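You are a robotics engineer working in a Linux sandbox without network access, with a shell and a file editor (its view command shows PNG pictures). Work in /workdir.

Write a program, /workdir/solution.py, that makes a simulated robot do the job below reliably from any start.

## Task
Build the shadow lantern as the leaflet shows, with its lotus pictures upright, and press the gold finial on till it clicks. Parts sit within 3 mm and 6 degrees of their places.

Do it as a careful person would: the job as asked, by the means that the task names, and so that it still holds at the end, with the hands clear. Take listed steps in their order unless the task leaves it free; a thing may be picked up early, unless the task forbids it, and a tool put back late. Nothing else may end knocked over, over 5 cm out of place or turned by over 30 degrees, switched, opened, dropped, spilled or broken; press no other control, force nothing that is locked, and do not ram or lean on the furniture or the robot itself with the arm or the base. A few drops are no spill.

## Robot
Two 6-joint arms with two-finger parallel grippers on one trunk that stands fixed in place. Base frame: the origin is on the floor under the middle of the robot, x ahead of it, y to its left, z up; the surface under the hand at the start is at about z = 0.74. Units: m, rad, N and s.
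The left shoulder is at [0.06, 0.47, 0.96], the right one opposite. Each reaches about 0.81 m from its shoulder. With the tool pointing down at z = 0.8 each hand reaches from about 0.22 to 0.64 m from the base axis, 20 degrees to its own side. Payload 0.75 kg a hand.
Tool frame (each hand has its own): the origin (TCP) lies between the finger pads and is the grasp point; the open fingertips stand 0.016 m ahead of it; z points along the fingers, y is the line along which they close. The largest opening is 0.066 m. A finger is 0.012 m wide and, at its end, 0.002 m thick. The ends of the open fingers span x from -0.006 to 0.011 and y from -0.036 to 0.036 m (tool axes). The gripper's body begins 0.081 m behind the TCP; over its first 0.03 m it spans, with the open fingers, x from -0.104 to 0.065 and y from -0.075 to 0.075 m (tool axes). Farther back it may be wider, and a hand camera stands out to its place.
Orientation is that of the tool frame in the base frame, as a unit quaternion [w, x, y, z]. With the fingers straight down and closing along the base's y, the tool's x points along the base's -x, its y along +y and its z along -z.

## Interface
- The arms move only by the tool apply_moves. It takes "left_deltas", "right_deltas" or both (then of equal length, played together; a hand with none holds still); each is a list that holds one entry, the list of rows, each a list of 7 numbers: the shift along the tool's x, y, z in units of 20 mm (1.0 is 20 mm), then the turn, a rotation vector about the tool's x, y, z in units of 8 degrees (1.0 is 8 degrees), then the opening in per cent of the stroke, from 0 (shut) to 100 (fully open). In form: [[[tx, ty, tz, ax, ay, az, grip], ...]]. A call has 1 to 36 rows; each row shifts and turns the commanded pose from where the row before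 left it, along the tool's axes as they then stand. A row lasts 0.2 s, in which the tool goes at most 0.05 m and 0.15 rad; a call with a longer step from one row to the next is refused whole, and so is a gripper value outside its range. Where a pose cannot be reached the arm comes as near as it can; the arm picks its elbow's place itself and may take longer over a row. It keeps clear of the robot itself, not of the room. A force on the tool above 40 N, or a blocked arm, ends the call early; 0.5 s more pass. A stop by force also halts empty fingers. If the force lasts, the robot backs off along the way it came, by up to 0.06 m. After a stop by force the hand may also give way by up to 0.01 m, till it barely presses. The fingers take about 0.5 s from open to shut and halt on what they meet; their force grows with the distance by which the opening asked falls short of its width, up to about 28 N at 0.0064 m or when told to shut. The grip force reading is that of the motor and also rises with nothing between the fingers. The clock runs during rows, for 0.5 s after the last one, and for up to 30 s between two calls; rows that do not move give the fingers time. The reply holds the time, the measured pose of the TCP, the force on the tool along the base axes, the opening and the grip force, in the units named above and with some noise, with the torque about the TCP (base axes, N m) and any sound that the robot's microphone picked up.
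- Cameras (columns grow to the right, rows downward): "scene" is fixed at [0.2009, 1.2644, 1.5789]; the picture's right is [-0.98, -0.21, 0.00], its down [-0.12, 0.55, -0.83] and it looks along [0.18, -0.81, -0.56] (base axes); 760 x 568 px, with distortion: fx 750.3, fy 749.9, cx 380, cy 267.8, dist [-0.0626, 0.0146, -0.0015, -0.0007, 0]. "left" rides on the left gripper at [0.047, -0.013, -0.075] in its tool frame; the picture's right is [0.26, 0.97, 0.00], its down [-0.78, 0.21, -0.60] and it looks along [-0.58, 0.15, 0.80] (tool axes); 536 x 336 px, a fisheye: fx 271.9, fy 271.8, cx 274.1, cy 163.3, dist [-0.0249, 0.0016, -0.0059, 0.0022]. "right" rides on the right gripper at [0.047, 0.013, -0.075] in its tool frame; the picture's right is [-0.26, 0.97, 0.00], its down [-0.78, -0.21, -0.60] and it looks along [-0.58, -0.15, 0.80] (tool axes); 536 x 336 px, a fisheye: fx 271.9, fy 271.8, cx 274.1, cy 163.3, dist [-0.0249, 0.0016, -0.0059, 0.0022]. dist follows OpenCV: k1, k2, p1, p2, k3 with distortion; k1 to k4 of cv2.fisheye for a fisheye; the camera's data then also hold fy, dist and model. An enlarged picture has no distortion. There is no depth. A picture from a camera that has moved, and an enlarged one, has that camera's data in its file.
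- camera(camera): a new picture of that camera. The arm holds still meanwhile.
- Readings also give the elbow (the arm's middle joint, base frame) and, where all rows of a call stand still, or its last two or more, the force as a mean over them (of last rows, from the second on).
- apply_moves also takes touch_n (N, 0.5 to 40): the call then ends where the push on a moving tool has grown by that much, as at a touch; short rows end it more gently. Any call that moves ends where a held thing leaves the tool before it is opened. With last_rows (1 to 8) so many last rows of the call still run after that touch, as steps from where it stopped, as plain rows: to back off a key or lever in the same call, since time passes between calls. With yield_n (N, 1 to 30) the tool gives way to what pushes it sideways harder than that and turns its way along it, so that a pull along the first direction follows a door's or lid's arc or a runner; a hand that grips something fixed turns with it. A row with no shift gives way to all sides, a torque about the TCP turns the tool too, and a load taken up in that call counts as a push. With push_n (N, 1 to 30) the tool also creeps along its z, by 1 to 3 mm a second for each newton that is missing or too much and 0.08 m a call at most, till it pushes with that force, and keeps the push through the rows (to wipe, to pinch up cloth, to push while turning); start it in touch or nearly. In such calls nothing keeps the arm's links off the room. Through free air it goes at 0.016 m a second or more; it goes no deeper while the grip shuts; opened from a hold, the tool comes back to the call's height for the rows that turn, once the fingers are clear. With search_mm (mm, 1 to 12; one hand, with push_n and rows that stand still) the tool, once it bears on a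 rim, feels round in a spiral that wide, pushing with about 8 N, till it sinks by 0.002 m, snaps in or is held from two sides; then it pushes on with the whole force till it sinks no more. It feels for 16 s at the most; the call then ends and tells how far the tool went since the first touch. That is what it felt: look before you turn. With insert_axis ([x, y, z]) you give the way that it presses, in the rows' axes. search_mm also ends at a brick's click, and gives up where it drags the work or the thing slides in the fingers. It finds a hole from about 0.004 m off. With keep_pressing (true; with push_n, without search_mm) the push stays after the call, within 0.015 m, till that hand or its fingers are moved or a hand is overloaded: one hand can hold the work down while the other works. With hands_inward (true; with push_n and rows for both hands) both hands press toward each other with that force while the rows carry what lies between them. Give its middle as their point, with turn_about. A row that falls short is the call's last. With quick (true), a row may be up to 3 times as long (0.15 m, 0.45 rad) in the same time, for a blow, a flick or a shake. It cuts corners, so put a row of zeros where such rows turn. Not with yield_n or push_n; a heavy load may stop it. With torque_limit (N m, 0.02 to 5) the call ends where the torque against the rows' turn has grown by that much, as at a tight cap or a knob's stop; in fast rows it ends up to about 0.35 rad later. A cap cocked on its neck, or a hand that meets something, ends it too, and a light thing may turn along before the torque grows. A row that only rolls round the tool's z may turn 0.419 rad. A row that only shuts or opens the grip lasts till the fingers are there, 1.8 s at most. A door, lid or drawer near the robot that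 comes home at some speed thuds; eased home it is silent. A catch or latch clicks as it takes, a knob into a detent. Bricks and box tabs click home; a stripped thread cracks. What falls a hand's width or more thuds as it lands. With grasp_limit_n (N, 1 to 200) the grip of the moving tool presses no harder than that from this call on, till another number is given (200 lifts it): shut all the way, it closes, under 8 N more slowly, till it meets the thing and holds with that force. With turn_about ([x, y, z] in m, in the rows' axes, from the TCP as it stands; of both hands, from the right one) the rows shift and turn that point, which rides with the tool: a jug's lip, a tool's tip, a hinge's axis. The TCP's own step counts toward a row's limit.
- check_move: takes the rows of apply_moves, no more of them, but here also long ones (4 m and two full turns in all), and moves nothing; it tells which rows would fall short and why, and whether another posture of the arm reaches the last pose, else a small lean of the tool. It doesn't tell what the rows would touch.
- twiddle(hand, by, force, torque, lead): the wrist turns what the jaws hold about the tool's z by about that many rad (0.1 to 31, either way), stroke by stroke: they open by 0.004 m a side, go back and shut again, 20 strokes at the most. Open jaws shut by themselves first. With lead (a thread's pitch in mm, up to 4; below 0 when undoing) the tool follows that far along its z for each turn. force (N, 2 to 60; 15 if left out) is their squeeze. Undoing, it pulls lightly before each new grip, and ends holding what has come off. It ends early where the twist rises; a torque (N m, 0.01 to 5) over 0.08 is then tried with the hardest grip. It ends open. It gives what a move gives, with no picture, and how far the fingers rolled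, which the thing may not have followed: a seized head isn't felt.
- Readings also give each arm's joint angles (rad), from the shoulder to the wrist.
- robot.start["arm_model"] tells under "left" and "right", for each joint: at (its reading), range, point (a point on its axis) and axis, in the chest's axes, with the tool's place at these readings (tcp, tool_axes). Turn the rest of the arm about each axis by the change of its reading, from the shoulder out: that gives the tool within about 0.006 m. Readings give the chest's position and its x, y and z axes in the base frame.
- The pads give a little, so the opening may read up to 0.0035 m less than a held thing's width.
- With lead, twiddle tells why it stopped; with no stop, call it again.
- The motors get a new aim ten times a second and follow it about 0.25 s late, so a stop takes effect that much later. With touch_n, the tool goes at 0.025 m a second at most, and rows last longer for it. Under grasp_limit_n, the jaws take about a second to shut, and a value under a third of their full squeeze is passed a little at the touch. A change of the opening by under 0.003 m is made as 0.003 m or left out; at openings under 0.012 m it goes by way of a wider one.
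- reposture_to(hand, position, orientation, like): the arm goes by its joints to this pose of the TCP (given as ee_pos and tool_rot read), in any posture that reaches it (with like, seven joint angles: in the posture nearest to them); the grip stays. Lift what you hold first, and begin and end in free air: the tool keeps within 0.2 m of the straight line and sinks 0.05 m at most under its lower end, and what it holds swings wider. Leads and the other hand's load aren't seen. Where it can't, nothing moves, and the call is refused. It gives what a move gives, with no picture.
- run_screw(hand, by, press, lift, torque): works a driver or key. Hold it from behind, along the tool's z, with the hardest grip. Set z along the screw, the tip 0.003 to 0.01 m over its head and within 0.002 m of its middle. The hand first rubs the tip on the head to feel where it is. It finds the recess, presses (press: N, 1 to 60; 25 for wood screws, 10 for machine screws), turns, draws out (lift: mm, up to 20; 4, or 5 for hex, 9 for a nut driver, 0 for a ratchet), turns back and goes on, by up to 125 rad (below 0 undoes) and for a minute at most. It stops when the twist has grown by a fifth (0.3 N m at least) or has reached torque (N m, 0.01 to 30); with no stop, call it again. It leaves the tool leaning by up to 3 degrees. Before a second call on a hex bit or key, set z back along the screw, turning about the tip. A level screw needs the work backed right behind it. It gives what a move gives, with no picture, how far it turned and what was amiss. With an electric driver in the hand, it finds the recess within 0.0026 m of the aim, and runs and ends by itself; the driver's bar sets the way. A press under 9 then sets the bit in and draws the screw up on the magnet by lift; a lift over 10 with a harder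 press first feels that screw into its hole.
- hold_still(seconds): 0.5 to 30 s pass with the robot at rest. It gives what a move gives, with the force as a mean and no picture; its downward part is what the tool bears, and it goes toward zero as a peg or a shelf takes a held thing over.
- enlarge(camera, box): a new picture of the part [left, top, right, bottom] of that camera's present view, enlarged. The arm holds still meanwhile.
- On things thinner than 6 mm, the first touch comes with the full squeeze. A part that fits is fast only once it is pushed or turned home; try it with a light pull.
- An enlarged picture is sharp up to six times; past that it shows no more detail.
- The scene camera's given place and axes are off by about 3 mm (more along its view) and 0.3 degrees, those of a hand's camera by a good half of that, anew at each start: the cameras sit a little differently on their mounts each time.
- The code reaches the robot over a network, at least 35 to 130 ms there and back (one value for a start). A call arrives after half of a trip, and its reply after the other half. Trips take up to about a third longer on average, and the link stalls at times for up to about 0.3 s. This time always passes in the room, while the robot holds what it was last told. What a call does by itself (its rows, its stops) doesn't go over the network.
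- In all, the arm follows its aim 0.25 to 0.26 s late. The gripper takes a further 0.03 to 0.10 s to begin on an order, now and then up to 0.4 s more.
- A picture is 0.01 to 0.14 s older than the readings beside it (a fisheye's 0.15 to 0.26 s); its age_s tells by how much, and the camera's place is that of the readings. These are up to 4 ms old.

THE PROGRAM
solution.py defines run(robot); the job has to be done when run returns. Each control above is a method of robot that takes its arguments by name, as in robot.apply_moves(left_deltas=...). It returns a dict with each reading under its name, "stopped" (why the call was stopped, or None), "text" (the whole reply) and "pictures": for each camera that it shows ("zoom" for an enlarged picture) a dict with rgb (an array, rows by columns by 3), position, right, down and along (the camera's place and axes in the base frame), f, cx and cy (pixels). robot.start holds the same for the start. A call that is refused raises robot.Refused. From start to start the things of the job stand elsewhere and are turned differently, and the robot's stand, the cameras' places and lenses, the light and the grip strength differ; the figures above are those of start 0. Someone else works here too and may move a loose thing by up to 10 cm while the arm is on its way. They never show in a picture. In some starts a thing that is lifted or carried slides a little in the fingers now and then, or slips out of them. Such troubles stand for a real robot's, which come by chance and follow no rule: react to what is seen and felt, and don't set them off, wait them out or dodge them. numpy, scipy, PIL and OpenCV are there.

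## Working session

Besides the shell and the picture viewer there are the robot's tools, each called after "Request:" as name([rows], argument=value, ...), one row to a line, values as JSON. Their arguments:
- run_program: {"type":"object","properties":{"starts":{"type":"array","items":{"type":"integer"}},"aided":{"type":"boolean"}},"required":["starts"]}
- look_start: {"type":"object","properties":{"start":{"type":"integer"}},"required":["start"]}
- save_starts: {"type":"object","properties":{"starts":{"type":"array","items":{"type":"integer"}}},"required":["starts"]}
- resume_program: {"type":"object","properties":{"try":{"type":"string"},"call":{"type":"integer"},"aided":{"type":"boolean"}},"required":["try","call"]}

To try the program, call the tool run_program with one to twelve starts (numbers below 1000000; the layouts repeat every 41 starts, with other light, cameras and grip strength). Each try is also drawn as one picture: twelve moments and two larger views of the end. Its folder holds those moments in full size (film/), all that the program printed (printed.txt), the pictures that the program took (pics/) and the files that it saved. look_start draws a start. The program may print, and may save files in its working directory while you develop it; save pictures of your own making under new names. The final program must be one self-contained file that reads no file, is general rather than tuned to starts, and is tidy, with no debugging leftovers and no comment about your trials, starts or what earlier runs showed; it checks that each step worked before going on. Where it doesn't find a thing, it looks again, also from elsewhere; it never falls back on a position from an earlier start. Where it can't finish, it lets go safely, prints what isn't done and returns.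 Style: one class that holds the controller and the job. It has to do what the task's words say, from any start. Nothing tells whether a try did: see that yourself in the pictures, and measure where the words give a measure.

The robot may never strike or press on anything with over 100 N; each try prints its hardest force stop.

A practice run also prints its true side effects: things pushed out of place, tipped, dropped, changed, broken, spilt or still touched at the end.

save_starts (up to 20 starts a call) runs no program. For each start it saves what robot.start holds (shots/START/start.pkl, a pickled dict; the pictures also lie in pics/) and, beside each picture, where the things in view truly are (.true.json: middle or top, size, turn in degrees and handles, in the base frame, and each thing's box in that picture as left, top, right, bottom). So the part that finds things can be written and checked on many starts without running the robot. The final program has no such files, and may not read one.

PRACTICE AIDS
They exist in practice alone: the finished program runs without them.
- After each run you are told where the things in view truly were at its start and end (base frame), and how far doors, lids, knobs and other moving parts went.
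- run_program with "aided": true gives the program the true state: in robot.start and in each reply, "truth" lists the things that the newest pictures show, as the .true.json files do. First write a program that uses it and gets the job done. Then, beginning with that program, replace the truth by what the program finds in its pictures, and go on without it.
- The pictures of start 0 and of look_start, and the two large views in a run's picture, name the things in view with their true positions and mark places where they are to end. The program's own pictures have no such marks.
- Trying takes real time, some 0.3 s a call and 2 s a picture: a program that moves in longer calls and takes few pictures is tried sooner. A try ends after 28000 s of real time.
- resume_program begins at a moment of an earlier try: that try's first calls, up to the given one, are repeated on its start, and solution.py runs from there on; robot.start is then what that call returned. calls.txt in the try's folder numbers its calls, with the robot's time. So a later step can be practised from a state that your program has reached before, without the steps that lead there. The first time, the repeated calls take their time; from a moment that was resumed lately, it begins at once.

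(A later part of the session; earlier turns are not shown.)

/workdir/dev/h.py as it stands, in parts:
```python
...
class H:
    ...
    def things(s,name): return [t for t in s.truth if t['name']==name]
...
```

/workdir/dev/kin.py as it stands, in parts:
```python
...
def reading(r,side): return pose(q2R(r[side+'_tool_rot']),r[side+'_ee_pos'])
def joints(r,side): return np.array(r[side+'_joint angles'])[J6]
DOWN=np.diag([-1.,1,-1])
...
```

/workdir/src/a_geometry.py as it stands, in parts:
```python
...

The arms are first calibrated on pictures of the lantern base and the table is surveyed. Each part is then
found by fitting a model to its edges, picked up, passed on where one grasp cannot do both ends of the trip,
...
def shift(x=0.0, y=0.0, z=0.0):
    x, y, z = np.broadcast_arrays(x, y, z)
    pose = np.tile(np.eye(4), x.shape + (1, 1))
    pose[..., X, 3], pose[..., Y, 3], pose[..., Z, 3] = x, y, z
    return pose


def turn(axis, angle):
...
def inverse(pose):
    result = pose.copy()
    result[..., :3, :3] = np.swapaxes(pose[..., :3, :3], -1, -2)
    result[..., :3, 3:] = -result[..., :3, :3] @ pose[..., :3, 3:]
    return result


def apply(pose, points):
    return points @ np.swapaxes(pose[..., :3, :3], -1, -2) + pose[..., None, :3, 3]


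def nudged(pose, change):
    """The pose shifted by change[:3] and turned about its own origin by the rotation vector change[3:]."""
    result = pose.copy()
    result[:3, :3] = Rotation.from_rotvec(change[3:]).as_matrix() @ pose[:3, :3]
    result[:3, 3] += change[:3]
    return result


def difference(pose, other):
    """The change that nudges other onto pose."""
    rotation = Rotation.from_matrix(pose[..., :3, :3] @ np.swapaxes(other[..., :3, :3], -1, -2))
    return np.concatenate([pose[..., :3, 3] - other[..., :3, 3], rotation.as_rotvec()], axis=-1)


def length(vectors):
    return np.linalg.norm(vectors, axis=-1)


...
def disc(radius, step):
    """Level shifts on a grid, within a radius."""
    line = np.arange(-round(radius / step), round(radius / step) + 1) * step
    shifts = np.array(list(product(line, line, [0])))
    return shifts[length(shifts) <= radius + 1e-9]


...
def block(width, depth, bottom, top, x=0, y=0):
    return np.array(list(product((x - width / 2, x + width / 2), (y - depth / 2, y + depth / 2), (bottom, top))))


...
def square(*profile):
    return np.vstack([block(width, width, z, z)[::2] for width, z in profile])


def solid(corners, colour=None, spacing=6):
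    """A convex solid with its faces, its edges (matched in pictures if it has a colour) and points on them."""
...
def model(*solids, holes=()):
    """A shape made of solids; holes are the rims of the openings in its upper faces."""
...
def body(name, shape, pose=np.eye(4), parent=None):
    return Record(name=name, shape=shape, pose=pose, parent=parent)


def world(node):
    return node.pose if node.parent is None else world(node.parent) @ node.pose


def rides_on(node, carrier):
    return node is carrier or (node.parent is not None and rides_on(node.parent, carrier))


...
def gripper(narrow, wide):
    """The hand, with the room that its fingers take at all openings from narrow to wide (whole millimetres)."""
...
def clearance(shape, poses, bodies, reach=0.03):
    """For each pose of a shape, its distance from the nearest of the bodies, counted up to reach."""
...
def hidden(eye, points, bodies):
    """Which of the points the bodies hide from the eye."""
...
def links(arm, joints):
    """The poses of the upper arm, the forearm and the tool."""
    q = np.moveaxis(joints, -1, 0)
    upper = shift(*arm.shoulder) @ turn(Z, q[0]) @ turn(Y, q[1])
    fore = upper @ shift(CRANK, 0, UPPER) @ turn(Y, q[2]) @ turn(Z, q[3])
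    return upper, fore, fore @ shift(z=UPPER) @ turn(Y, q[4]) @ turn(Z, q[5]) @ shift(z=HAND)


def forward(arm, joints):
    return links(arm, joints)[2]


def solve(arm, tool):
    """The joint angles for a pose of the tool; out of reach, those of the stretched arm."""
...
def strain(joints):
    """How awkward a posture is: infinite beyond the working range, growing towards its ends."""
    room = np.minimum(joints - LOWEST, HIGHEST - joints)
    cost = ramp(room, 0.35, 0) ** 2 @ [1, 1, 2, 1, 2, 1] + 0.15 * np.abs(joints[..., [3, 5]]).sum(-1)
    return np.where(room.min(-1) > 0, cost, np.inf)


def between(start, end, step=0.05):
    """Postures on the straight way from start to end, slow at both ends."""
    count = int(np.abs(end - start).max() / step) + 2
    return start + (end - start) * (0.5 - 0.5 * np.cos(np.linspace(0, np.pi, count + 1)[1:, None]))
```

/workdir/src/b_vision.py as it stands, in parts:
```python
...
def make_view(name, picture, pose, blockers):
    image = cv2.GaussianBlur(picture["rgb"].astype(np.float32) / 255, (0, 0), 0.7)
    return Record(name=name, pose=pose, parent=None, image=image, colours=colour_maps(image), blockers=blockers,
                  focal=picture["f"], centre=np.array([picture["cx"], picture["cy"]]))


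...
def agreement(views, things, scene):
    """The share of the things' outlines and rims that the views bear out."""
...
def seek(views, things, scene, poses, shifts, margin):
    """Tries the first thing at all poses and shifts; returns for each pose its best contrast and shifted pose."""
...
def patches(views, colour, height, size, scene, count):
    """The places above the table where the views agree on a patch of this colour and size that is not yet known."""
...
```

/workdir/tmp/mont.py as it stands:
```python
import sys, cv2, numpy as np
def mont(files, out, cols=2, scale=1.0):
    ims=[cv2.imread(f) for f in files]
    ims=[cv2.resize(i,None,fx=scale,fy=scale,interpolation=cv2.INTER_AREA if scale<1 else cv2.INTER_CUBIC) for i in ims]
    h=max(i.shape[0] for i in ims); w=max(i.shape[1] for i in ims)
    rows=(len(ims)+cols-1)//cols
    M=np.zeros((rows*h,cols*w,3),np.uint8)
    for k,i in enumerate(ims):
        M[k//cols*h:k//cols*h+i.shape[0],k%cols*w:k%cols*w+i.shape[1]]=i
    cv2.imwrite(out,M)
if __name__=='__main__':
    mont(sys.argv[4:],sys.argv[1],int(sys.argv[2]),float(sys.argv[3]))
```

```bash
cd /workdir; cat > src/c_kinds.py <<'E'


# The parts of the lantern.

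UNSURVEYED = [body("unsurveyed table", model(solid(block(900, 2000, 600, 925, 620), spacing=3000))),
              body("unsurveyed back", model(solid(block(500, 2000, 600, 1020, 830), spacing=3000)))]


def spread(level, height, tilt, yaw):
    """How far a pose may be off: along x and y and along z in millimetres, in tilt and in yaw in degrees."""
    return np.array([level * MM, level * MM, height * MM, tilt * DEGREE, tilt * DEGREE, yaw * DEGREE])


def yawed(pose, first, last, step):
    """A pose turned about the vertical through its origin by a range of angles in degrees."""
    return [nudged(pose, [0, 0, 0, 0, 0, angle * DEGREE]) for angle in np.arange(first, last + step / 2, step)]


def around(centre, radius):
    """Points that mark out a level square."""
    return centre + radius * np.array([[0, 0, 0], [1, 0, 0], [-1, 0, 0], [0, 1, 0], [0, -1, 0]])


def make_arm(name, start):
    picture = start["pictures"][name]
    camera = shift(*picture["position"])
    camera[:3, :3] = Rotation.from_matrix(np.column_stack([picture[k] for k in ("right", "down", "along")])).as_matrix()
    mount = inverse(read_pose(start, name)) @ camera
    return Record(name=name, shoulder=np.array([0.06, 0.47 if name == "left" else -0.47, 0.96]), parent=None,
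                  offsets=np.zeros(6), given_mount=mount, mount=mount, lens=picture, load=None, grip=100,
                  rising=np.ones(6, int), lag=np.array([-FRICTION, FRICTION]) - SAG)


def read_pose(reply, name):
    pose = shift(*reply[name + "_ee_pos"])
    pose[:3, :3] = Rotation.from_quat(np.roll(reply[name + "_tool_rot"], -1)).as_matrix()
    return pose
E
cat > src/d_motion.py <<'E'


class LanternBuilder:
    """Controls both arms and builds the lantern."""

    def __init__(self, robot):
        self.robot = robot
        self.random = np.random.default_rng(0)
        self.arms = [make_arm(name, robot.start) for name in ("left", "right")]
        self.things = []
        self.keep_out = FURNITURE + UNSURVEYED
        self.base = body("base", BASE)
        self.note(robot.start)

    # Moving the arms.

    def note(self, reply):
        """Takes over the readings of a reply."""
        for arm in self.arms:
            arm.reading = read_pose(reply, arm.name)
            arm.angles = reply[arm.name + "_joint angles"]
            arm.width = reply[arm.name + "_width"]
            arm.joints = solve(arm, arm.reading) + arm.offsets
            arm.pose = forward(arm, arm.joints)
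        self.reply = reply

    def other(self, arm):
        return self.arms[arm is self.arms[0]]

    def bodies(self, arm):
        width = round(arm.width / MM)
        shapes = UPPER_ARM, FOREARM, gripper(width, width)
        return [body(arm.name, shape, pose) for shape, pose in zip(shapes, links(arm, arm.joints))]

    def obstacles(self, *ignored):
        return self.keep_out + [thing for thing in self.things if not any(rides_on(thing, x) for x in ignored)]

    def room(self, arm, postures):
        """For each posture, the distance of the arm and its load from everything else."""
        upper, fore, tool = links(arm, postures)
        other_arm = self.bodies(self.other(arm))
        obstacles = self.obstacles(arm) + other_arm
        gaps = [clearance(self.bodies(arm)[2].shape, tool, obstacles), clearance(FOREARM, fore, obstacles),
                clearance(UPPER_ARM, upper, other_arm)]
        if arm.load:
            gaps.append(clearance(arm.load.shape, tool @ arm.load.pose, obstacles))
        return np.min(gaps, axis=0)

    def synchronise(self, arm):
        """Gives the arm an absolute aim near its present pose, so that relative rows start from a known one."""
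        tool = shift(z=0.01) @ arm.reading
        self.note(self.robot.reposture_to(hand=arm.name, position=tool[:3, 3].tolist(), like=arm.angles,
                                          orientation=np.roll(Rotation.from_matrix(tool[:3, :3]).as_quat(), 1).tolist()))
        arm.aim, arm.wish = solve(arm, tool), arm.joints

    def follow(self, arm, path, pause=1, **options):
        """Leads the arm through postures, aiming ahead of each joint by the lag that friction and weight cause."""
        aims = [arm.aim]
        for joints in path:
            arm.rising = np.where(np.abs(joints - arm.wish) > 1e-4, joints > arm.wish, arm.rising)
            arm.wish = joints
            aim = joints - arm.offsets + np.choose(arm.rising, arm.lag)
            step = difference(forward(arm, aim), forward(arm, aims[-1]))
            aims.extend(np.linspace(aims[-1], aim, int(max(length(step[:3]) / 0.045, length(step[3:]) / 0.135)) + 2)[1:])
        arm.aim = aims[-1]
        tools = forward(arm, np.array(aims + [arm.aim] * pause))
        steps = difference(inverse(tools[:-1]) @ tools[1:], np.eye(4))
        rows = np.column_stack([steps[:, :3] / 0.02, steps[:, 3:] / (8 * DEGREE), np.full(len(steps), arm.grip)])
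        for first in range(0, len(rows), 36):
            self.note(self.robot.apply_moves(**{arm.name + "_deltas": [rows[first:first + 36].tolist()]}, **options))
            if self.reply["stopped"]:
                raise RuntimeError(f"the {arm.name} arm was stopped: {self.reply['stopped']}")

    def route(self, arm, goal, margin=0.02):
        """The stops of a free way to a posture, or None."""
        ends = np.array([arm.wish, goal])
        tools = forward(arm, ends)
        end_gaps = self.room(arm, ends)
        lifted = solve(arm, shift(z=np.array([[0.03], [0.07], [0.12], [0.18]])) @ tools).reshape(-1, 6)
        share = self.random.choice([0, 0.5, 1], (60, 1))
        raised = ends[0] + share * (goal - ends[0]) + self.random.normal([0, -0.35, 0.1, 0, 0, 0], 0.25, (60, 6))
        stops = np.vstack([lifted, raised, HOME])
        stops = np.vstack([ends, stops[np.isfinite(strain(stops))]])

        def free(postures):
            away = length(forward(arm, postures)[:, None, :3, 3] - tools[:, :3, 3])
            return self.room(arm, postures) >= np.minimum(margin, (end_gaps - MM + 0.2 * away).min(1))

        if free(between(*ends, 0.02)).all():
            return [goal]
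        stops = stops[free(stops)]
        costs = length((stops[:, None] - stops) * [1, 1, 1, 0.4, 0.4, 0.2]) + 0.2
        costs[0, 1] = 0
        cleared = set()
        for _ in range(80):
            before = dijkstra(costs, indices=0, return_predecessors=True)[1]
            if before[1] < 0:
                break
            chain = [1]
            while chain[0]:
                chain.insert(0, before[chain[0]])
            for leg in zip(chain, chain[1:]):
                if leg not in cleared and not free(between(*stops[list(leg)], 0.02)).all():
                    costs[leg] = 0
                    break
                cleared.add(leg)
            else:
                return list(stops[chain[1:]])
        return None

    def travel(self, arm, goal, pause=1):
        """Takes the arm to a posture on a free way; tells whether there was one."""
        stops = self.route(arm, goal)
        if stops:
            legs = [np.vstack([between(*leg), leg[1]]) for leg in zip([arm.wish] + stops, stops)]
            self.follow(arm, np.vstack(legs), pause)
        return bool(stops)

    def park(self, arm):
        if np.abs(arm.wish - HOME).max() > 0.1 and not self.travel(arm, HOME):
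            raise RuntimeError(f"the {arm.name} arm has no free way back")

    def glide(self, arm, tool, step=0.005, pause=1):
        """Moves the tool in a straight line."""
        start = forward(arm, arm.wish)
        change = difference(tool, start)
        count = int(max(length(change[:3]), 0.15 * length(change[3:])) / step) + 1
        path = [nudged(start, change * (k + 1) / count) for k in range(count)]
        self.follow(arm, solve(arm, np.array(path)), pause)

    def settle(self, arm, tool, point, tolerance):
        """Lowers the tool onto a pose, again and again, learning the joints' lag till a point of it is on target."""
        goal = solve(arm, tool)
        back = solve(arm, shift(z=0.012) @ tool) - goal
        back = np.copysign(np.maximum(np.abs(back), 0.003), back)
        if np.abs(goal + back - arm.wish).max() > 0.1:
            self.glide(arm, shift(z=0.012) @ tool, 0.01)
        for stroke in range(6):
            self.follow(arm, goal + np.outer([1, 1, 0.75, 0.5, 0.25, 0], back), pause=2)
            miss = (apply(arm.pose, point) - apply(tool, point))[0]
            if (length(miss[:2]) < tolerance and abs(miss[Z]) < 2 * tolerance) or stroke == 5:
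                break
            arm.lag[arm.rising, range(6)] += (goal - arm.joints) / (1 + 0.6 * stroke)

    # Looking.

    def snap(self, arm, points):
        """An enlarged picture of the part of the hand camera's view that holds the points."""
        camera = arm.pose @ arm.mount
        local = apply(inverse(camera), points)
        radii = length(local[:, :2])[:, None] + 1e-9
        frame = np.array(arm.lens["rgb"].shape[1::-1])
        pixels = arm.lens["f"] * local[:, :2] / radii * np.arctan2(radii, local[:, 2:]) + [arm.lens["cx"], arm.lens["cy"]]
        pixels = np.clip(pixels, 0, frame)
        size = int(np.clip(np.ptp(pixels, axis=0).max(), frame[0] / 6, frame[1]))
        left, top = np.clip((pixels.min(0) + pixels.max(0) - size) / 2, 0, frame - size).astype(int).tolist()
        picture = self.robot.enlarge(camera=arm.name, box=[left, top, left + size, top + size])["pictures"]["zoom"]
        return make_view(arm.name, picture, camera, self.bodies(arm)[2:] + self.bodies(self.other(arm)))

    def vantage(self, arm, points, distance, slopes, earlier=(), ignored=()):
        """Takes the hand camera where it sees the points from about a distance, at a slope from the vertical within
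        a range of degrees, and unlike the earlier postures; tells whether it got there."""
        count, centre = 4000, points.mean(0)
        bearings, rolls = self.random.uniform(-np.pi, np.pi, (2, count))
        ranges = self.random.uniform(1, 1.4, count)
        cameras = (shift(*centre) @ turn(Z, bearings) @ turn(Y, np.pi - self.random.uniform(*slopes, count) * DEGREE)
                   @ shift(z=-distance * ranges) @ turn(Z, rolls) @ turn(X, -18 * DEGREE))
        postures = solve(arm, cameras @ inverse(arm.mount))
        costs = 0.3 * strain(postures) + 2 * ranges + 0.1 * length(postures - arm.wish)
        if len(earlier):
            eyes = (forward(arm, np.array(earlier)) @ arm.mount)[:, :3, 3] - centre
            cosines = (cameras[:, :3, 3] - centre) @ eyes.T / np.outer(distance * ranges, length(eyes))
            unlike = 2 * np.arccos(np.clip(cosines, -1, 1)) + 0.5 * length(postures[:, None] - np.array(earlier))
            costs -= unlike.min(1)
        best = np.argsort(costs)[:min(300, np.isfinite(costs).sum())]
        best = best[self.room(arm, postures[best]) > 0.025][:40] if len(best) else best
        blockers = [thing for thing in self.things if thing not in ignored] + self.bodies(self.other(arm))
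        costs[best] += [6 * hidden(cameras[k, :3, 3], points, blockers).mean() for k in best]
        return any(self.travel(arm, postures[k], pause=3) for k in best[np.argsort(costs[best])][:4])

    def locate(self, views, things, poses, radius, leeway, tries=2):
        """Seeks the first of the things within a radius of some poses and fits it; returns how well the views agree."""
        step = np.clip(radius / 8, 1.5 * MM, 6 * MM)
        scene = self.things + [thing for thing in things if thing not in self.things]
        results = []
        for _, things[0].pose in seek(views, things, scene, poses, disc(radius, step), step)[:tries]:
            fit(views, things, [(things[0], leeway)], scene, np.geomspace(2.5 * step, 0.8 * MM, 5))
            results.append((agreement(views, things, scene), things[0].pose))
        score, things[0].pose = max(results, key=lambda result: result[0])
        return score
E
cat > src/e_survey.py <<'E'

    # Calibration and survey.

    def sight_base(self, arm, view, doubt):
        """The pose of the base in a view whose own pose is in doubt by so many metres, or None."""
        trial, results = body("trial", BASE), []
        if self.base in self.things:
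            guesses = [yawed(self.base.pose, -12, 12, 6) if doubt > 0.02 else [self.base.pose]]
        else:
            spots = patches([view], RED, 0.027, 0.13, [], 3)
            guesses = [yawed(shift(x, y, TABLE), first, first + 84, 6) for x, y, _ in spots for first in (-45, -135)]
        known, self.things = self.things, []
        for poses in guesses:
            score = self.locate([view], [trial], poses, doubt, spread(30, 30, 5, 5))
            results.append((score, inverse(view.pose) @ trial.pose))
        self.things = known
        score, seen = max(results, key=lambda result: result[0], default=(0, None))
        return seen if score > 0.55 else None

    def adjust(self, sightings):
        """Finds the joint offsets, camera mounts and pose of the base that explain all sightings of the base."""
        start = self.base.pose
        priors = np.concatenate([np.full(6, 0.04), spread(2, 2, 0.2, 0.2)] * 2 + [spread(200, 0.01, 0.001, 30)])

        def misses(values):
            result = [values / priors]
            for arm, own in zip(self.arms, values[:24].reshape(2, 12)):
                for joints, seen in sightings[arm.name]:
                    camera = forward(arm, joints + own[:6]) @ nudged(arm.given_mount, own[6:])
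                    result.append(difference(camera @ seen, nudged(start, values[24:])) / spread(0.4, 0.4, 0.12, 0.12))
            return np.concatenate(result)

        rough = least_squares(misses, np.zeros(30), x_scale=priors).x
        values = least_squares(misses, rough, x_scale=priors, loss="soft_l1", f_scale=2).x
        self.base.pose = nudged(start, values[24:])
        for arm, own in zip(self.arms, values[:24].reshape(2, 12)):
            arm.wish = arm.wish + own[:6] - arm.offsets
            arm.offsets, arm.mount = own[:6], nudged(arm.given_mount, own[6:])
        self.note(self.reply)

    def calibrate(self):
        """Looks at the base from many postures to learn where the tools and cameras truly are."""
        sightings = {arm.name: [] for arm in self.arms}
        for arm in self.arms:
            own, earlier = sightings[arm.name], []
            while len(own) < 7:
                if len(earlier) == 20:
                    raise LookupError("the lantern base was not found")
                found = self.base in self.things
                doubt = 0.06 if len(own) < 2 else 0.03 if len(own) < 4 else 0.012
                centre = self.base.pose[:3, 3] + [0, 0, 0.02] if found else np.array([0.45, 0.07, TABLE])
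                points = around(centre, 0.1 + doubt if found else 0.25)
                self.vantage(arm, points, 0.27 if own else 0.36, (0, 55) if own else (0, 35), earlier)
                earlier.append(arm.joints)
                view = self.snap(arm, points)
                seen = self.sight_base(arm, view, doubt)
                if seen is not None:
                    if not found:
                        guess = view.pose @ seen
                        self.base.pose = shift(*guess[:2, 3], TABLE) @ turn(Z, np.arctan2(guess[Y, X], guess[X, X]))
                        self.things.append(self.base)
                    own.append((arm.joints - arm.offsets, seen))
                    self.adjust(sightings)
            self.park(arm)

    def overview(self):
        """Pictures of the whole table, each part of it from several sides."""
        views = []
        for arm, places in zip(self.arms, ([(0.42, 0.47), (0.42, 0.22), (0.6, 0.1)], [(0.42, -0.35), (0.42, -0.1)])):
            for place in places:
                points, earlier = around(np.array([*place, TABLE + 0.02]), 0.22), []
                for slopes in ((0, 25), (15, 45)):
                    if self.vantage(arm, points, 0.38, slopes, earlier):
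                        earlier.append(arm.joints)
                        views.append(self.snap(arm, points))
            self.park(arm)
        return views
E
cat > src/f_job.py <<'E'

    def run(self):
        for arm in self.arms:
            self.synchronise(arm)
            self.park(arm)
        self.calibrate()
        self.overview()


def run(robot):
    LanternBuilder(robot).run()
E
cat > dev/hooks.py <<'E'
"""Development logging, wrapped round lantern.py without changing it."""
import functools, pickle, time, traceback, os
import numpy as np, cv2
import lantern as L
np.set_printoptions(precision=1,suppress=True,linewidth=220)
LOG=open('log.txt','a',buffering=1); T0=time.time(); DEPTH=[0]; STATE={'calls':0,'views':0,'robot_s':0}
def log(*a): print('%5.0f #%-3d'%(time.time()-T0,STATE['calls'])+' '*DEPTH[0],*a,file=LOG)
def brief(x):
    if isinstance(x,L.Record): return getattr(x,'name','rec')
    if isinstance(x,np.ndarray):
        if x.shape==(4,4): return 'T%s'%np.round(x[:3,3]*1e3,1)
        return str(np.round(x,2).tolist()) if x.size<=6 else 'a%s'%(x.shape,)
    if isinstance(x,(list,tuple)): return '['+','.join(map(brief,x))+']' if len(x)<5 else 'list%d'%len(x)
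    if isinstance(x,dict): return 'dict'
    if isinstance(x,float): return '%.3g'%x
    return str(x)[:40]
def wrap(name,after=None,enter=False):
    f=getattr(L.LanternBuilder,name,None)
    if f is None: return
    @functools.wraps(f)
    def g(self,*a,**k):
        t=time.process_time()
        if enter: log('>',name,*map(brief,a))
        DEPTH[0]+=1
        try: r=f(self,*a,**k)
        except Exception as e:
            DEPTH[0]-=1; log('!',name,type(e).__name__,e); raise
        DEPTH[0]-=1
        extra=after(self,r,*a,**k) if after else ''
        if extra is not None: log(name,*([] if enter else map(brief,a[:2])),'->',brief(r),extra,'cpu %.1f'%(time.process_time()-t) if time.process_time()-t>.5 else '')
        return r
    setattr(L.LanternBuilder,name,g)
class Spy:
    def __init__(s,robot): s.robot=robot; s.start=robot.start; s.Refused=robot.Refused; s.truth=robot.start.get('truth')
    def __getattr__(s,n):
        def f(**k):
            t=time.time(); r=getattr(s.robot,n)(**k); STATE['calls']+=1; STATE['robot_s']+=time.time()-t
            if r.get('truth'): s.truth=r['truth']
            if n=='enlarge': s.picture=r['pictures']['zoom']; s.box=k['box']
            odd=[l for l in r['text'].split('\n') if not l.startswith(('clock','left','right','chest'))]
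            if n not in('enlarge','camera') and (odd or r['stopped']): log('TEXT',n,r['stopped'],' | '.join(odd)[:600])
            return r
        return f
def light(t): return (t.name,L.world(t),None if t.parent is None else t.parent.name)
def after_snap(self,v,arm,points):
    i=STATE['views']; STATE['views']+=1; v.name='v%d'%i; p=self.robot.picture
    os.makedirs('v',exist_ok=True); cv2.imwrite('v/%03d.png'%i,p['rgb'][...,::-1])
    pickle.dump(dict(f=p['f'],cx=p['cx'],cy=p['cy'],pose=v.pose,arm=arm.name,call=STATE['calls'],truth=self.robot.truth,things=[light(t) for t in self.things],
        arms={a.name:dict(joints=a.joints,width=a.width,offsets=a.offsets,mount=a.mount) for a in self.arms}),open('v/%03d.pkl'%i,'wb'))
    return 'f %.0f'%p['f']
def after_follow(self,r,arm,path,*a,**k):
    e=L.difference(arm.pose,L.forward(arm,arm.wish))*1e3
    return 'dq %s e %s w %.1f F %s'%((arm.joints-arm.wish)*1e3*(2*arm.rising-1),e[:3],arm.width*1e3,np.array(self.reply[arm.name+'_contact_force']))+' '+''.join('-+'[i] for i in arm.rising)
def after_adjust(self,r,s):
    return 'base %s yaw %.1f '%(self.base.pose[:3,3]*1e3,np.degrees(np.arctan2(*self.base.pose[[1,0],0])))+' '.join('%s %s'%(a.offsets*1e3,L.difference(a.mount,a.given_mount)*1e3) for a in self.arms)
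def after_calibrate(self,r):
    b=[t for t in self.robot.truth or [] if t['name']=='lantern base']
    return 'TRUE %s'%[(t['centre'],t['yaw']) for t in b]
wrap('snap',after_snap); wrap('follow',after_follow); wrap('adjust',after_adjust); wrap('calibrate',after_calibrate,True)
wrap('synchronise',lambda s,r,a:'aim-read %s'%((a.aim-a.joints+a.offsets)*1e3))
wrap('route',lambda s,r,*a,**k:None if r and len(r)==1 else '')
for n in('vantage','locate'): wrap(n)
for n in('overview',): wrap(n,None,True)
def run(robot,job=None):
    b=L.LanternBuilder(Spy(robot))
    try: job(b) if job else b.run()
    except Exception: log(traceback.format_exc()); print(traceback.format_exc()[-400:])
    log('END',STATE,'cpu %.0f'%time.process_time())
E
cat > mk.sh <<'E'
#!/bin/sh
cd /workdir; cat src/*.py > dev/lantern.py; python3 -c "import sys,time; sys.path.insert(0,'dev'); t=time.time(); import lantern; print('ok',round(time.time()-t,2),len(open('dev/lantern.py').readlines()))"
E
chmod +x mk.sh; ./mk.sh
cat > solution.py <<'E'
import sys; sys.path.insert(0,'/workdir/dev')
import hooks
def run(robot): hooks.run(robot)
E
```

```text
ok 0.43 794
```

Request:
run_program(starts=[0], aided=true)

```text
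start 0: the program ran to its end; ended at 329 s after 77 calls; force stops 0; side effects: none; picture: runs/020_start0/film.png
truly, at the start (base frame, m): lantern base middle [0.442, 0.119, 0.799], turned -97.0 degrees; lantern post middle [0.492, 0.477, 0.827], turned -92.0 degrees; lantern post middle [0.489, 0.417, 0.827], turned -92.0 degrees; lantern post middle [0.487, 0.357, 0.827], turned -92.0 degrees; lantern post middle [0.484, 0.297, 0.827], turned -92.0 degrees; lantern roof middle [0.329, 0.502, 0.776], turned -149.0 degrees; lotus panel middle [0.44, -0.057, 0.809], turned -89.0 degrees; lotus panel middle [0.443, -0.189, 0.809], turned -89.0 degrees; lotus panel middle [0.51, -0.055, 0.809], turned -89.0 degrees; lotus panel middle [0.513, -0.187, 0.809], turned -89.0 degrees; battery tea light middle [0.278, 0.11, 0.764], turned 93.0 degrees; battery tea light middle [0.279, -0.158, 0.773], turned -43.0 degrees; shadow drum middle [0.288, -0.009, 0.778], turned 61.0 degrees; lantern finial middle [0.566, 0.513, 0.751], turned 2.0 degrees; lantern panel board middle [0.398, -0.124, 0.753], turned -89.0 degrees; lantern post board middle [0.383, 0.392, 0.753], turned -92.0 degrees
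truly, at the end (base frame, m): lantern base middle [0.442, 0.119, 0.799], turned -97.0 degrees; lantern post middle [0.492, 0.477, 0.827], turned -92.0 degrees; lantern post middle [0.489, 0.417, 0.827], turned -92.0 degrees; lantern post middle [0.487, 0.357, 0.827], turned -92.0 degrees; lantern post middle [0.484, 0.297, 0.827], turned -92.0 degrees; lantern roof middle [0.329, 0.502, 0.776], turned -149.0 degrees; lotus panel middle [0.44, -0.057, 0.809], turned -89.0 degrees; lotus panel middle [0.443, -0.189, 0.809], turned -89.0 degrees; lotus panel middle [0.51, -0.055, 0.809], turned -89.0 degrees; lotus panel middle [0.513, -0.187, 0.809], turned -89.0 degrees; battery tea light middle [0.278, 0.11, 0.764], turned 93.0 degrees; battery tea light middle [0.279, -0.158, 0.773], turned -43.0 degrees; shadow drum middle [0.288, -0.009, 0.778], turned 61.0 degrees; lantern finial middle [0.566, 0.513, 0.751], turned 2.0 degrees; cake box leaflet middle [0.33, -0.701, 0.873], turned 0.0 degrees; lantern post board middle [0.383, 0.392, 0.753], turned -92.0 degrees
```

```bash
cd /workdir; cut -c1-260 runs/020_start0/log.txt | head -120; tail -3 runs/020_start0/log.txt; python3 tmp/mont.py tmp/m.png 6 .55 runs/020_start0/v/*.png
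```

```text
    1 #1   synchronise left -> None aim-read [  0.8  -5.7 -19.8  -2.2   2.9   3. ] 
    3 #2   follow left a(20, 6) -> None dq [ 1.1 17.4  9.6  0.8  6.3  7.3] e [-5.3  0.4  0.2] w 66.0 F [ 1.8 -0.9  4.1] +-++++ 
    4 #3   synchronise right -> None aim-read [ -0.9  -9.6 -16.4   1.4  -0.   -0.9] 
    7 #4   follow right a(25, 6) -> None dq [ 6.3 12.2  4.9  6.3  7.8  9.2] e [-4.2 -0.1  0.6] w 66.0 F [2.9 1.4 2.6] --+++- 
    7 #4   > calibrate
   10 #5     follow left a(20, 6) -> None dq [ 3.3 10.4 -8.   1.5  1.6 -0.3] e [-2.2 -0.4 -7.3] w 66.0 F [-3.7  5.2 -1.5] -+---+ 
   10 #5    vantage left a(5, 3) -> True  
   11 #6    snap left a(5, 3) -> v0 f 362 
   11 #6    locate [v0] [trial] -> 0.727  
   11 #6    locate [v0] [trial] -> 0.908  
   11 #6    locate [v0] [trial] -> 0.172  
   11 #6    locate [v0] [trial] -> 0.134  
   12 #6    locate [v0] [trial] -> 0.0941  
   12 #6    locate [v0] [trial] -> 0.141  
   12 #6    adjust dict -> None base [449.4 120.5 740. ] yaw -95.1 [ -0.1   2.4  -3.3  13.7 -15.8   1.6] [ 0.  -0.   0.1 -0.1 -0.   0. ] [-0. -0. -0. -0. -0. -0.] [0. 0. 0. 0. 0. 0.] 
   20 #8     follow left a(67, 6) -> None dq [ 1.4 14.9 -3.   0.4  3.3  3.3] e [-1.2  0.4 -9. ] w 66.0 F [-2.1  3.8 -0.3] -+-++- 
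   20 #8    vantage left a(5, 3) -> True  
   21 #9    snap left a(5, 3) -> v1 f 523 
   21 #9    locate [v1] [trial] -> 1  
   21 #9    adjust dict -> None base [449.  120.8 740. ] yaw -96.0 [  0.1   8.4 -11.   13.8 -14.3  19.5] [ 2.6 -0.3 -0.4  1.6 -0.6  0.1] [-0. -0. -0. -0. -0. -0.] [0. 0. 0. 0. 0. 0.] 
   21 #9     route left [-0.08, 0.2, 1.84, -0.96, 1.11, -1.72] -> [[-0.08, 0.15, 1.79, -0.92, 1.17, -1.81],[-0.08, 0.2, 1.84, -0.96, 1.11, -1.72]]  
   25 #10    follow left a(28, 6) -> None dq [ 0.8 11.5 12.   2.8  9.2  5.5] e [-1.1  0.8 -8.3] w 66.0 F [2.  0.8 1.4] +++--+ 
   25 #10   vantage left a(5, 3) -> True  
   26 #11   snap left a(5, 3) -> v2 f 847 
   26 #11   locate [v2] [trial] -> 0.965  
   26 #11   adjust dict -> None base [446.7 118.3 740. ] yaw -97.1 [ -0.6   9.  -10.5   6.3 -15.6  36. ] [ 2.9  0.3 -1.4  2.1  0.9  0.1] [ 0. -0.  0. -0.  0. -0.] [0. 0. 0. 0. 0. 0.] 
   26 #11    route left [-0.92, 0.63, 0.95, 0.3, 1.51, 2.72] -> [[-0.62, 0.24, 1.17, -0.47, 1.08, 0.63],[-0.92, 0.63, 0.95, 0.3, 1.51, 2.72]]  
   38 #14    follow left a(93, 6) -> None dq [ -0.1   9.5 -12.9  -1.3  -2.9   1.2] e [-1.3  1.4 -9.1] w 66.0 F [-3.2  4.3 -0.9] -+-+++ 
   38 #14   vantage left a(5, 3) -> True  
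   39 #15   snap left a(5, 3) -> v3 f 530 
   39 #15   locate [v3] [trial] -> 0.872  
   39 #15   adjust dict -> None base [446.7 118.4 740. ] yaw -96.9 [ -0.9   9.9 -11.2   7.1 -15.7  33.9] [ 2.6  0.9 -1.7  4.2  2.1  0. ] [ 0.  0.  0. -0. -0.  0.] [0. 0. 0. 0. 0. 0.] 
   42 #16    follow left a(18, 6) -> None dq [-1.2 -1.4 14.4 -3.1  9.4  6.8] e [-1.8  0.8 -5.3] w 66.0 F [ 5.4 -1.9  0.6] +-+--- 
   42 #16   vantage left a(5, 3) -> True  
   43 #17   snap left a(5, 3) -> v4 f 928 
   43 #17   locate [v4] [trial] -> 0.972  
   43 #17   adjust dict -> None base [445.6 119.  740. ] yaw -97.0 [ -0.1   4.3  -3.4   5.2 -18.6  36. ] [ 2.3  0.9 -1.5  3.3  2.3  0. ] [-0. -0. -0.  0. -0. -0.] [0. 0. 0. 0. 0. 0.] 
   56 #20    follow left a(87, 6) -> None dq [-0.7 -1.6  6.9 -2.8 -0.5 -4.1] e [-1.   1.8 -3.2] w 66.0 F [ 3.  -4.6 -0.3] --++-- 
   56 #20   vantage left a(5, 3) -> True  
   57 #21   snap left a(5, 3) -> v5 f 831 
   57 #21   locate [v5] [trial] -> 0.992  
   57 #21   adjust dict -> None base [443.9 117.6 740. ] yaw -97.4 [ -4.1   3.4  -1.1   4.8 -19.6  39.4] [ 2.8  0.9 -1.6  2.8  1.4  0.1] [ 0. -0. -0. -0. -0.  0.] [0. 0. 0. 0. 0. 0.] 
   61 #22    follow left a(19, 6) -> None dq [ 1.3 13.4 -9.2  2.7  1.3  3. ] e [-1.5  1.1 -9.3] w 66.0 F [-7.3  3.8 -1.4] ++--++ 
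   61 #22   vantage left a(5, 3) -> True  
   61 #23   snap left a(5, 3) -> v6 f 808 
   61 #23   locate [v6] [trial] -> 0.996  
   62 #23   adjust dict -> None base [443.7 117.8 740. ] yaw -97.4 [ -4.3   2.9   0.1   4.9 -20.4  38.9] [ 2.8  0.6 -1.7  2.2  0.9  0.1] [-0.  0.  0.  0. -0.  0.] [0. 0. 0. 0. 0. 0.] 
   66 #24   follow left a(27, 6) -> None dq [-4.4 13.4  2.8  4.5  7.9 -1.7] e [-4.3 -0.1  1.6] w 66.0 F [ 3.1 -1.3  2.5] +-++++ 
   70 #25    follow right a(27, 6) -> None dq [  2.9   8.3 -16.1  -3.    7.    8.3] e [ -1.5  -0.2 -10.2] w 66.0 F [-5.3 -7.4 -2. ] ++-+-+ 
   70 #25   vantage right a(5, 3) -> True  
   71 #26   snap right a(5, 3) -> v7 f 538 
   71 #26   locate [v7] [trial] -> 0.988  
   71 #26   adjust dict -> None base [443.6 117.7 740. ] yaw -97.4 [ -4.5   2.9   0.1   4.9 -20.4  38.7] [ 2.8  0.6 -1.7  2.2  0.9  0.1] [ 16.6  10.9 -11.5 -51.5 -16.1  31.4] [-0.2  0.4  0.1  0.4 -0.2  0.2] 
   80 #28    follow right a(62, 6) -> None dq [ 0.9 -9.3 16.6 -2.3  3.6  5.5] e [ -1.6  -2.  -11.9] w 66.0 F [ 1.6  4.9 -1.2] +-+--- 
   80 #28   vantage right a(5, 3) -> True  
   80 #29   snap right a(5, 3) -> v8 f 663 
   81 #29   locate [v8] [trial] -> 0.996  
   81 #29   adjust dict -> None base [445.4 119.5 740. ] yaw -97.0 [  0.5   2.9  -0.1   4.9 -20.4  37.8] [ 2.8  0.6 -1.6  2.3  0.9  0.1] [ 13.6  19.4 -21.5 -45.7 -12.   21.7] [-1.6  0.5 -0.7  2.  -2.6  0. ] 
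   84 #30    follow right a(21, 6) -> None dq [  1.4 -12.9   0.    3.6   4.8   0.7] e [-0.3 -0.4 -7.8] w 66.0 F [ 2.5  2.5 -0.7] ---+++ 
   84 #30   vantage right a(5, 3) -> True  
   85 #31   snap right a(5, 3) -> v9 f 845 
   85 #31   locate [v9] [trial] -> 0.892  
   85 #31   adjust dict -> None base [445.  118.8 740. ] yaw -97.0 [ -1.    2.9  -0.3   4.9 -20.5  36.5] [ 2.8  0.6 -1.5  2.3  0.9  0.1] [ 16.5   9.  -12.6 -47.7 -10.5  24.9] [-2.9 -0.3  2.4  2.4 -2.9  0.1] 
   85 #31    route right [0.86, 0.6, 1.12, 0.28, 0.86, 2.82] -> [[0.85, 0.58, 0.97, 0.29, 1.12, 0.45],[0.86, 0.6, 1.12, 0.28, 0.86, 2.82]]  
   99 #34    follow right a(101, 6) -> None dq [ 2.  17.1 11.7  6.6 -0.   4.3] e [ -1.9  -1.8 -15.6] w 66.0 F [-0.8 -0.7  1.8] +++--+ 
   99 #34   vantage right a(5, 3) -> True  
   99 #35   snap right a(5, 3) -> v10 f 706 
   99 #35   locate [v10] [trial] -> 1  
  100 #35   adjust dict -> None base [445.1 119.  740. ] yaw -97.0 [ -0.7   2.9  -0.3   4.9 -20.5  36.4] [ 2.8  0.6 -1.5  2.4  0.9  0.1] [ 16.4   7.7 -11.5 -47.5 -10.8  24.5] [-3.1 -0.5  2.8  2.2 -2.4  0.2] 
  103 #36    follow right a(17, 6) -> None dq [  0.6 -14.6  -1.8  -0.5   7.6   5.4] e [ -0.6  -1.1 -10.2] w 66.0 F [ 1.7  2.8 -1.1] +---+- 
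  103 #36   vantage right a(5, 3) -> True  
  104 #37   snap right a(5, 3) -> v11 f 803 
  104 #37   locate [v11] [trial] -> 0.993  
  104 #37   adjust dict -> None base [445.1 118.8 740. ] yaw -97.0 [ -0.9   2.8  -0.4   4.9 -20.5  35.7] [ 2.8  0.6 -1.5  2.4  0.9  0.1] [ 16.3   7.6 -11.7 -47.8 -10.3  24. ] [-3.1 -0.4  2.9  2.5 -2.8  0.1] 
  107 #38    follow right a(14, 6) -> None dq [  3.7 -13.3   6.2   3.6   0.1  11.7] e [  0.8  -1.9 -10.1] w 66.0 F [4.3 5.9 0.6] --++-- 
  107 #38   vantage right a(5, 3) -> True  
  107 #39   snap right a(5, 3) -> v12 f 736 
  107 #39   locate [v12] [trial] -> 0.984  
  108 #39   adjust dict -> None base [444.8 118.3 740. ] yaw -97.0 [ -1.9   2.8  -0.6   4.9 -20.5  34.9] [ 2.7  0.6 -1.4  2.4  0.9  0.1] [ 16.4   4.6  -6.9 -48.  -12.1  24.6] [-2.9 -0.5  3.   2.5 -3.3  0.2] cpu 0.5
  108 #39    route right [1.2, 0.32, 1.66, -0.83, 0.61, -1.7] -> [[1.2, 0.25, 1.52, -0.66, 0.76, -1.92],[1.2, 0.32, 1.66, -0.83, 0.61, -1.7]]  
  121 #42    follow right a(83, 6) -> None dq [ 0.1 13.6  4.9 -7.6 -0.1 -1.8] e [ -1.1  -1.1 -10. ] w 66.0 F [0.8 0.7 2.4] +++--+ 
  121 #42   vantage right a(5, 3) -> True  
  122 #43   snap right a(5, 3) -> v13 f 736 
  122 #43   locate [v13] [trial] -> 0.985  
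  122 #43   adjust dict -> None base [444.8 118.2 740. ] yaw -97.0 [ -2.1   2.7  -0.7   4.9 -20.6  34.1] [ 2.7  0.5 -1.3  2.5  1.   0.1] [ 16.1   4.8  -6.9 -47.6 -11.9  23.7] [-2.9 -0.5  2.8  2.2 -3.   0.2] cpu 0.6
  130 #45   follow right a(36, 6) -> None dq [-2.9 10.6  2.9 -0.3  3.   5.2] e [-2.8  0.6  1.2] w 66.0 F [2.  0.4 2.9] --++++ 
  130 #45  calibrate -> None TRUE [([0.442, 0.119, 0.799], -97.0)] cpu 6.8
  130 #45  > overview
  133 #46    follow left a(10, 6) -> None dq [-2.6  8.7  6.1  1.6  1.4  6.9] e [-0.2  1.1 -4.2] w 66.0 F [0.  0.1 1.5] -+++-+ 
  133 #46   vantage left a(5, 3) -> True  
  133 #47   snap left a(5, 3) -> v14 f 405 
  144 #49    follow left a(63, 6) -> None dq [-2.2 15.   0.5 -6.3  2.5  4.3] e [ 0.3  0.3 -6.9] w 66.0 F [-6.3 -3.8 -2.8] ++--+- 
  144 #49   vantage left a(5, 3) -> True  
  144 #50   snap left a(5, 3) -> v15 f 435 
  144 #50    route left [-0.17, 0.29, 1.33, -0.45, 1.49, -2.34] -> [[-0.17, 0.29, 1.23, -0.45, 1.58, -2.39],[-0.17, 0.29, 1.33, -0.45, 1.49, -2.34]]  
  148 #51    follow left a(21, 6) -> None dq [ 1.7  0.7 12.  -4.   4.   5.8] e [-1.8  0.3 -3.7] w 66.0 F [ 7.  -1.4  2.3] --+--+ 
  148 #51   vantage left a(5, 3) -> True  
  149 #52   snap left a(5, 3) -> v16 f 579 
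  164 #55    follow left a(101, 6) -> None dq [ 1.4 13.1 10.9 -6.3  2.2 -1.1] e [-1.6  2.6 -8.6] w 66.0 F [0.2 1.6 0.9] -+++++ 
  164 #55   vantage left a(5, 3) -> True  
  165 #56   snap left a(5, 3) -> v17 f 561 
  168 #57    follow left a(19, 6) -> None dq [ 1.  17.6 -2.6  4.8  2.9 -0.7] e [  0.9  -1.1 -10.9] w 66.0 F [-4.9  3.7 -1.4] ++---- 
  168 #57   vantage left a(5, 3) -> True  
  168 #58   snap left a(5, 3) -> v18 f 405 
  182 #61    follow left a(97, 6) -> None dq [-1.9 14.2 -9.1 -2.9  1.6 -1.5] e [  0.    1.2 -11.7] w 66.0 F [-3.3  5.8 -2.5] -+-++- 
  182 #61   vantage left a(5, 3) -> True  
  183 #62   snap left a(5, 3) -> v19 f 458 
  191 #64   follow left a(51, 6) -> None dq [-3.6 11.7  7.2  0.5  2.4  1.3] e [-3.3 -0.9 -0. ] w 66.0 F [ 2.3 -0.7  2.7] +-+-++ 
  194 #65    follow right a(11, 6) -> None dq [-2.8  9.2  2.8 -4.7 -1.4  1.4] e [-0.5  0.  -3.7] w 66.0 F [-0.2 -0.1  0.9] -+++-- 
  194 #65   vantage right a(5, 3) -> True  
  194 #66   snap right a(5, 3) -> v20 f 448 
  203 #68    follow right a(49, 6) -> None dq [-0.5 14.4 -1.7 -1.8  3.6  2.1] e [-0.4 -0.3 -6.9] w 66.0 F [-5.  -5.  -1.8] ++--++ 
  203 #68   vantage right a(5, 3) -> True  
  203 #69   snap right a(5, 3) -> v21 f 382 
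  206 #70    follow right a(11, 6) -> None dq [  0.7 -10.9  -3.7   0.9   1.2   4.8] e [ 0.6  0.4 -6.8] w 66.0 F [ 0.6  0.6 -3. ] ---+-- 
  206 #70   vantage right a(5, 3) -> True  
  206 #71   snap right a(5, 3) -> v22 f 375 
  221 #74    follow right a(97, 6) -> None dq [ 0.9  1.5  3.2  0.3 -1.7  1.7] e [-1.1 -0.4 -0.7] w 66.0 F [2.6 0.9 0.1] --++-- 
  221 #74   vantage right a(5, 3) -> True  
  221 #75   snap right a(5, 3) -> v23 f 566 
  231 #77   follow right a(56, 6) -> None dq [ 7.1 12.5 -1.2 -1.9  5.  -0.3] e [-3.4 -1.2  2. ] w 66.0 F [-0.4  0.4 -3. ] ----++ 
  231 #77  overview -> list10  cpu 1.0
  231 #77  END {'calls': 77, 'views': 24, 'robot_s': 223.12588238716125} cpu 8
```

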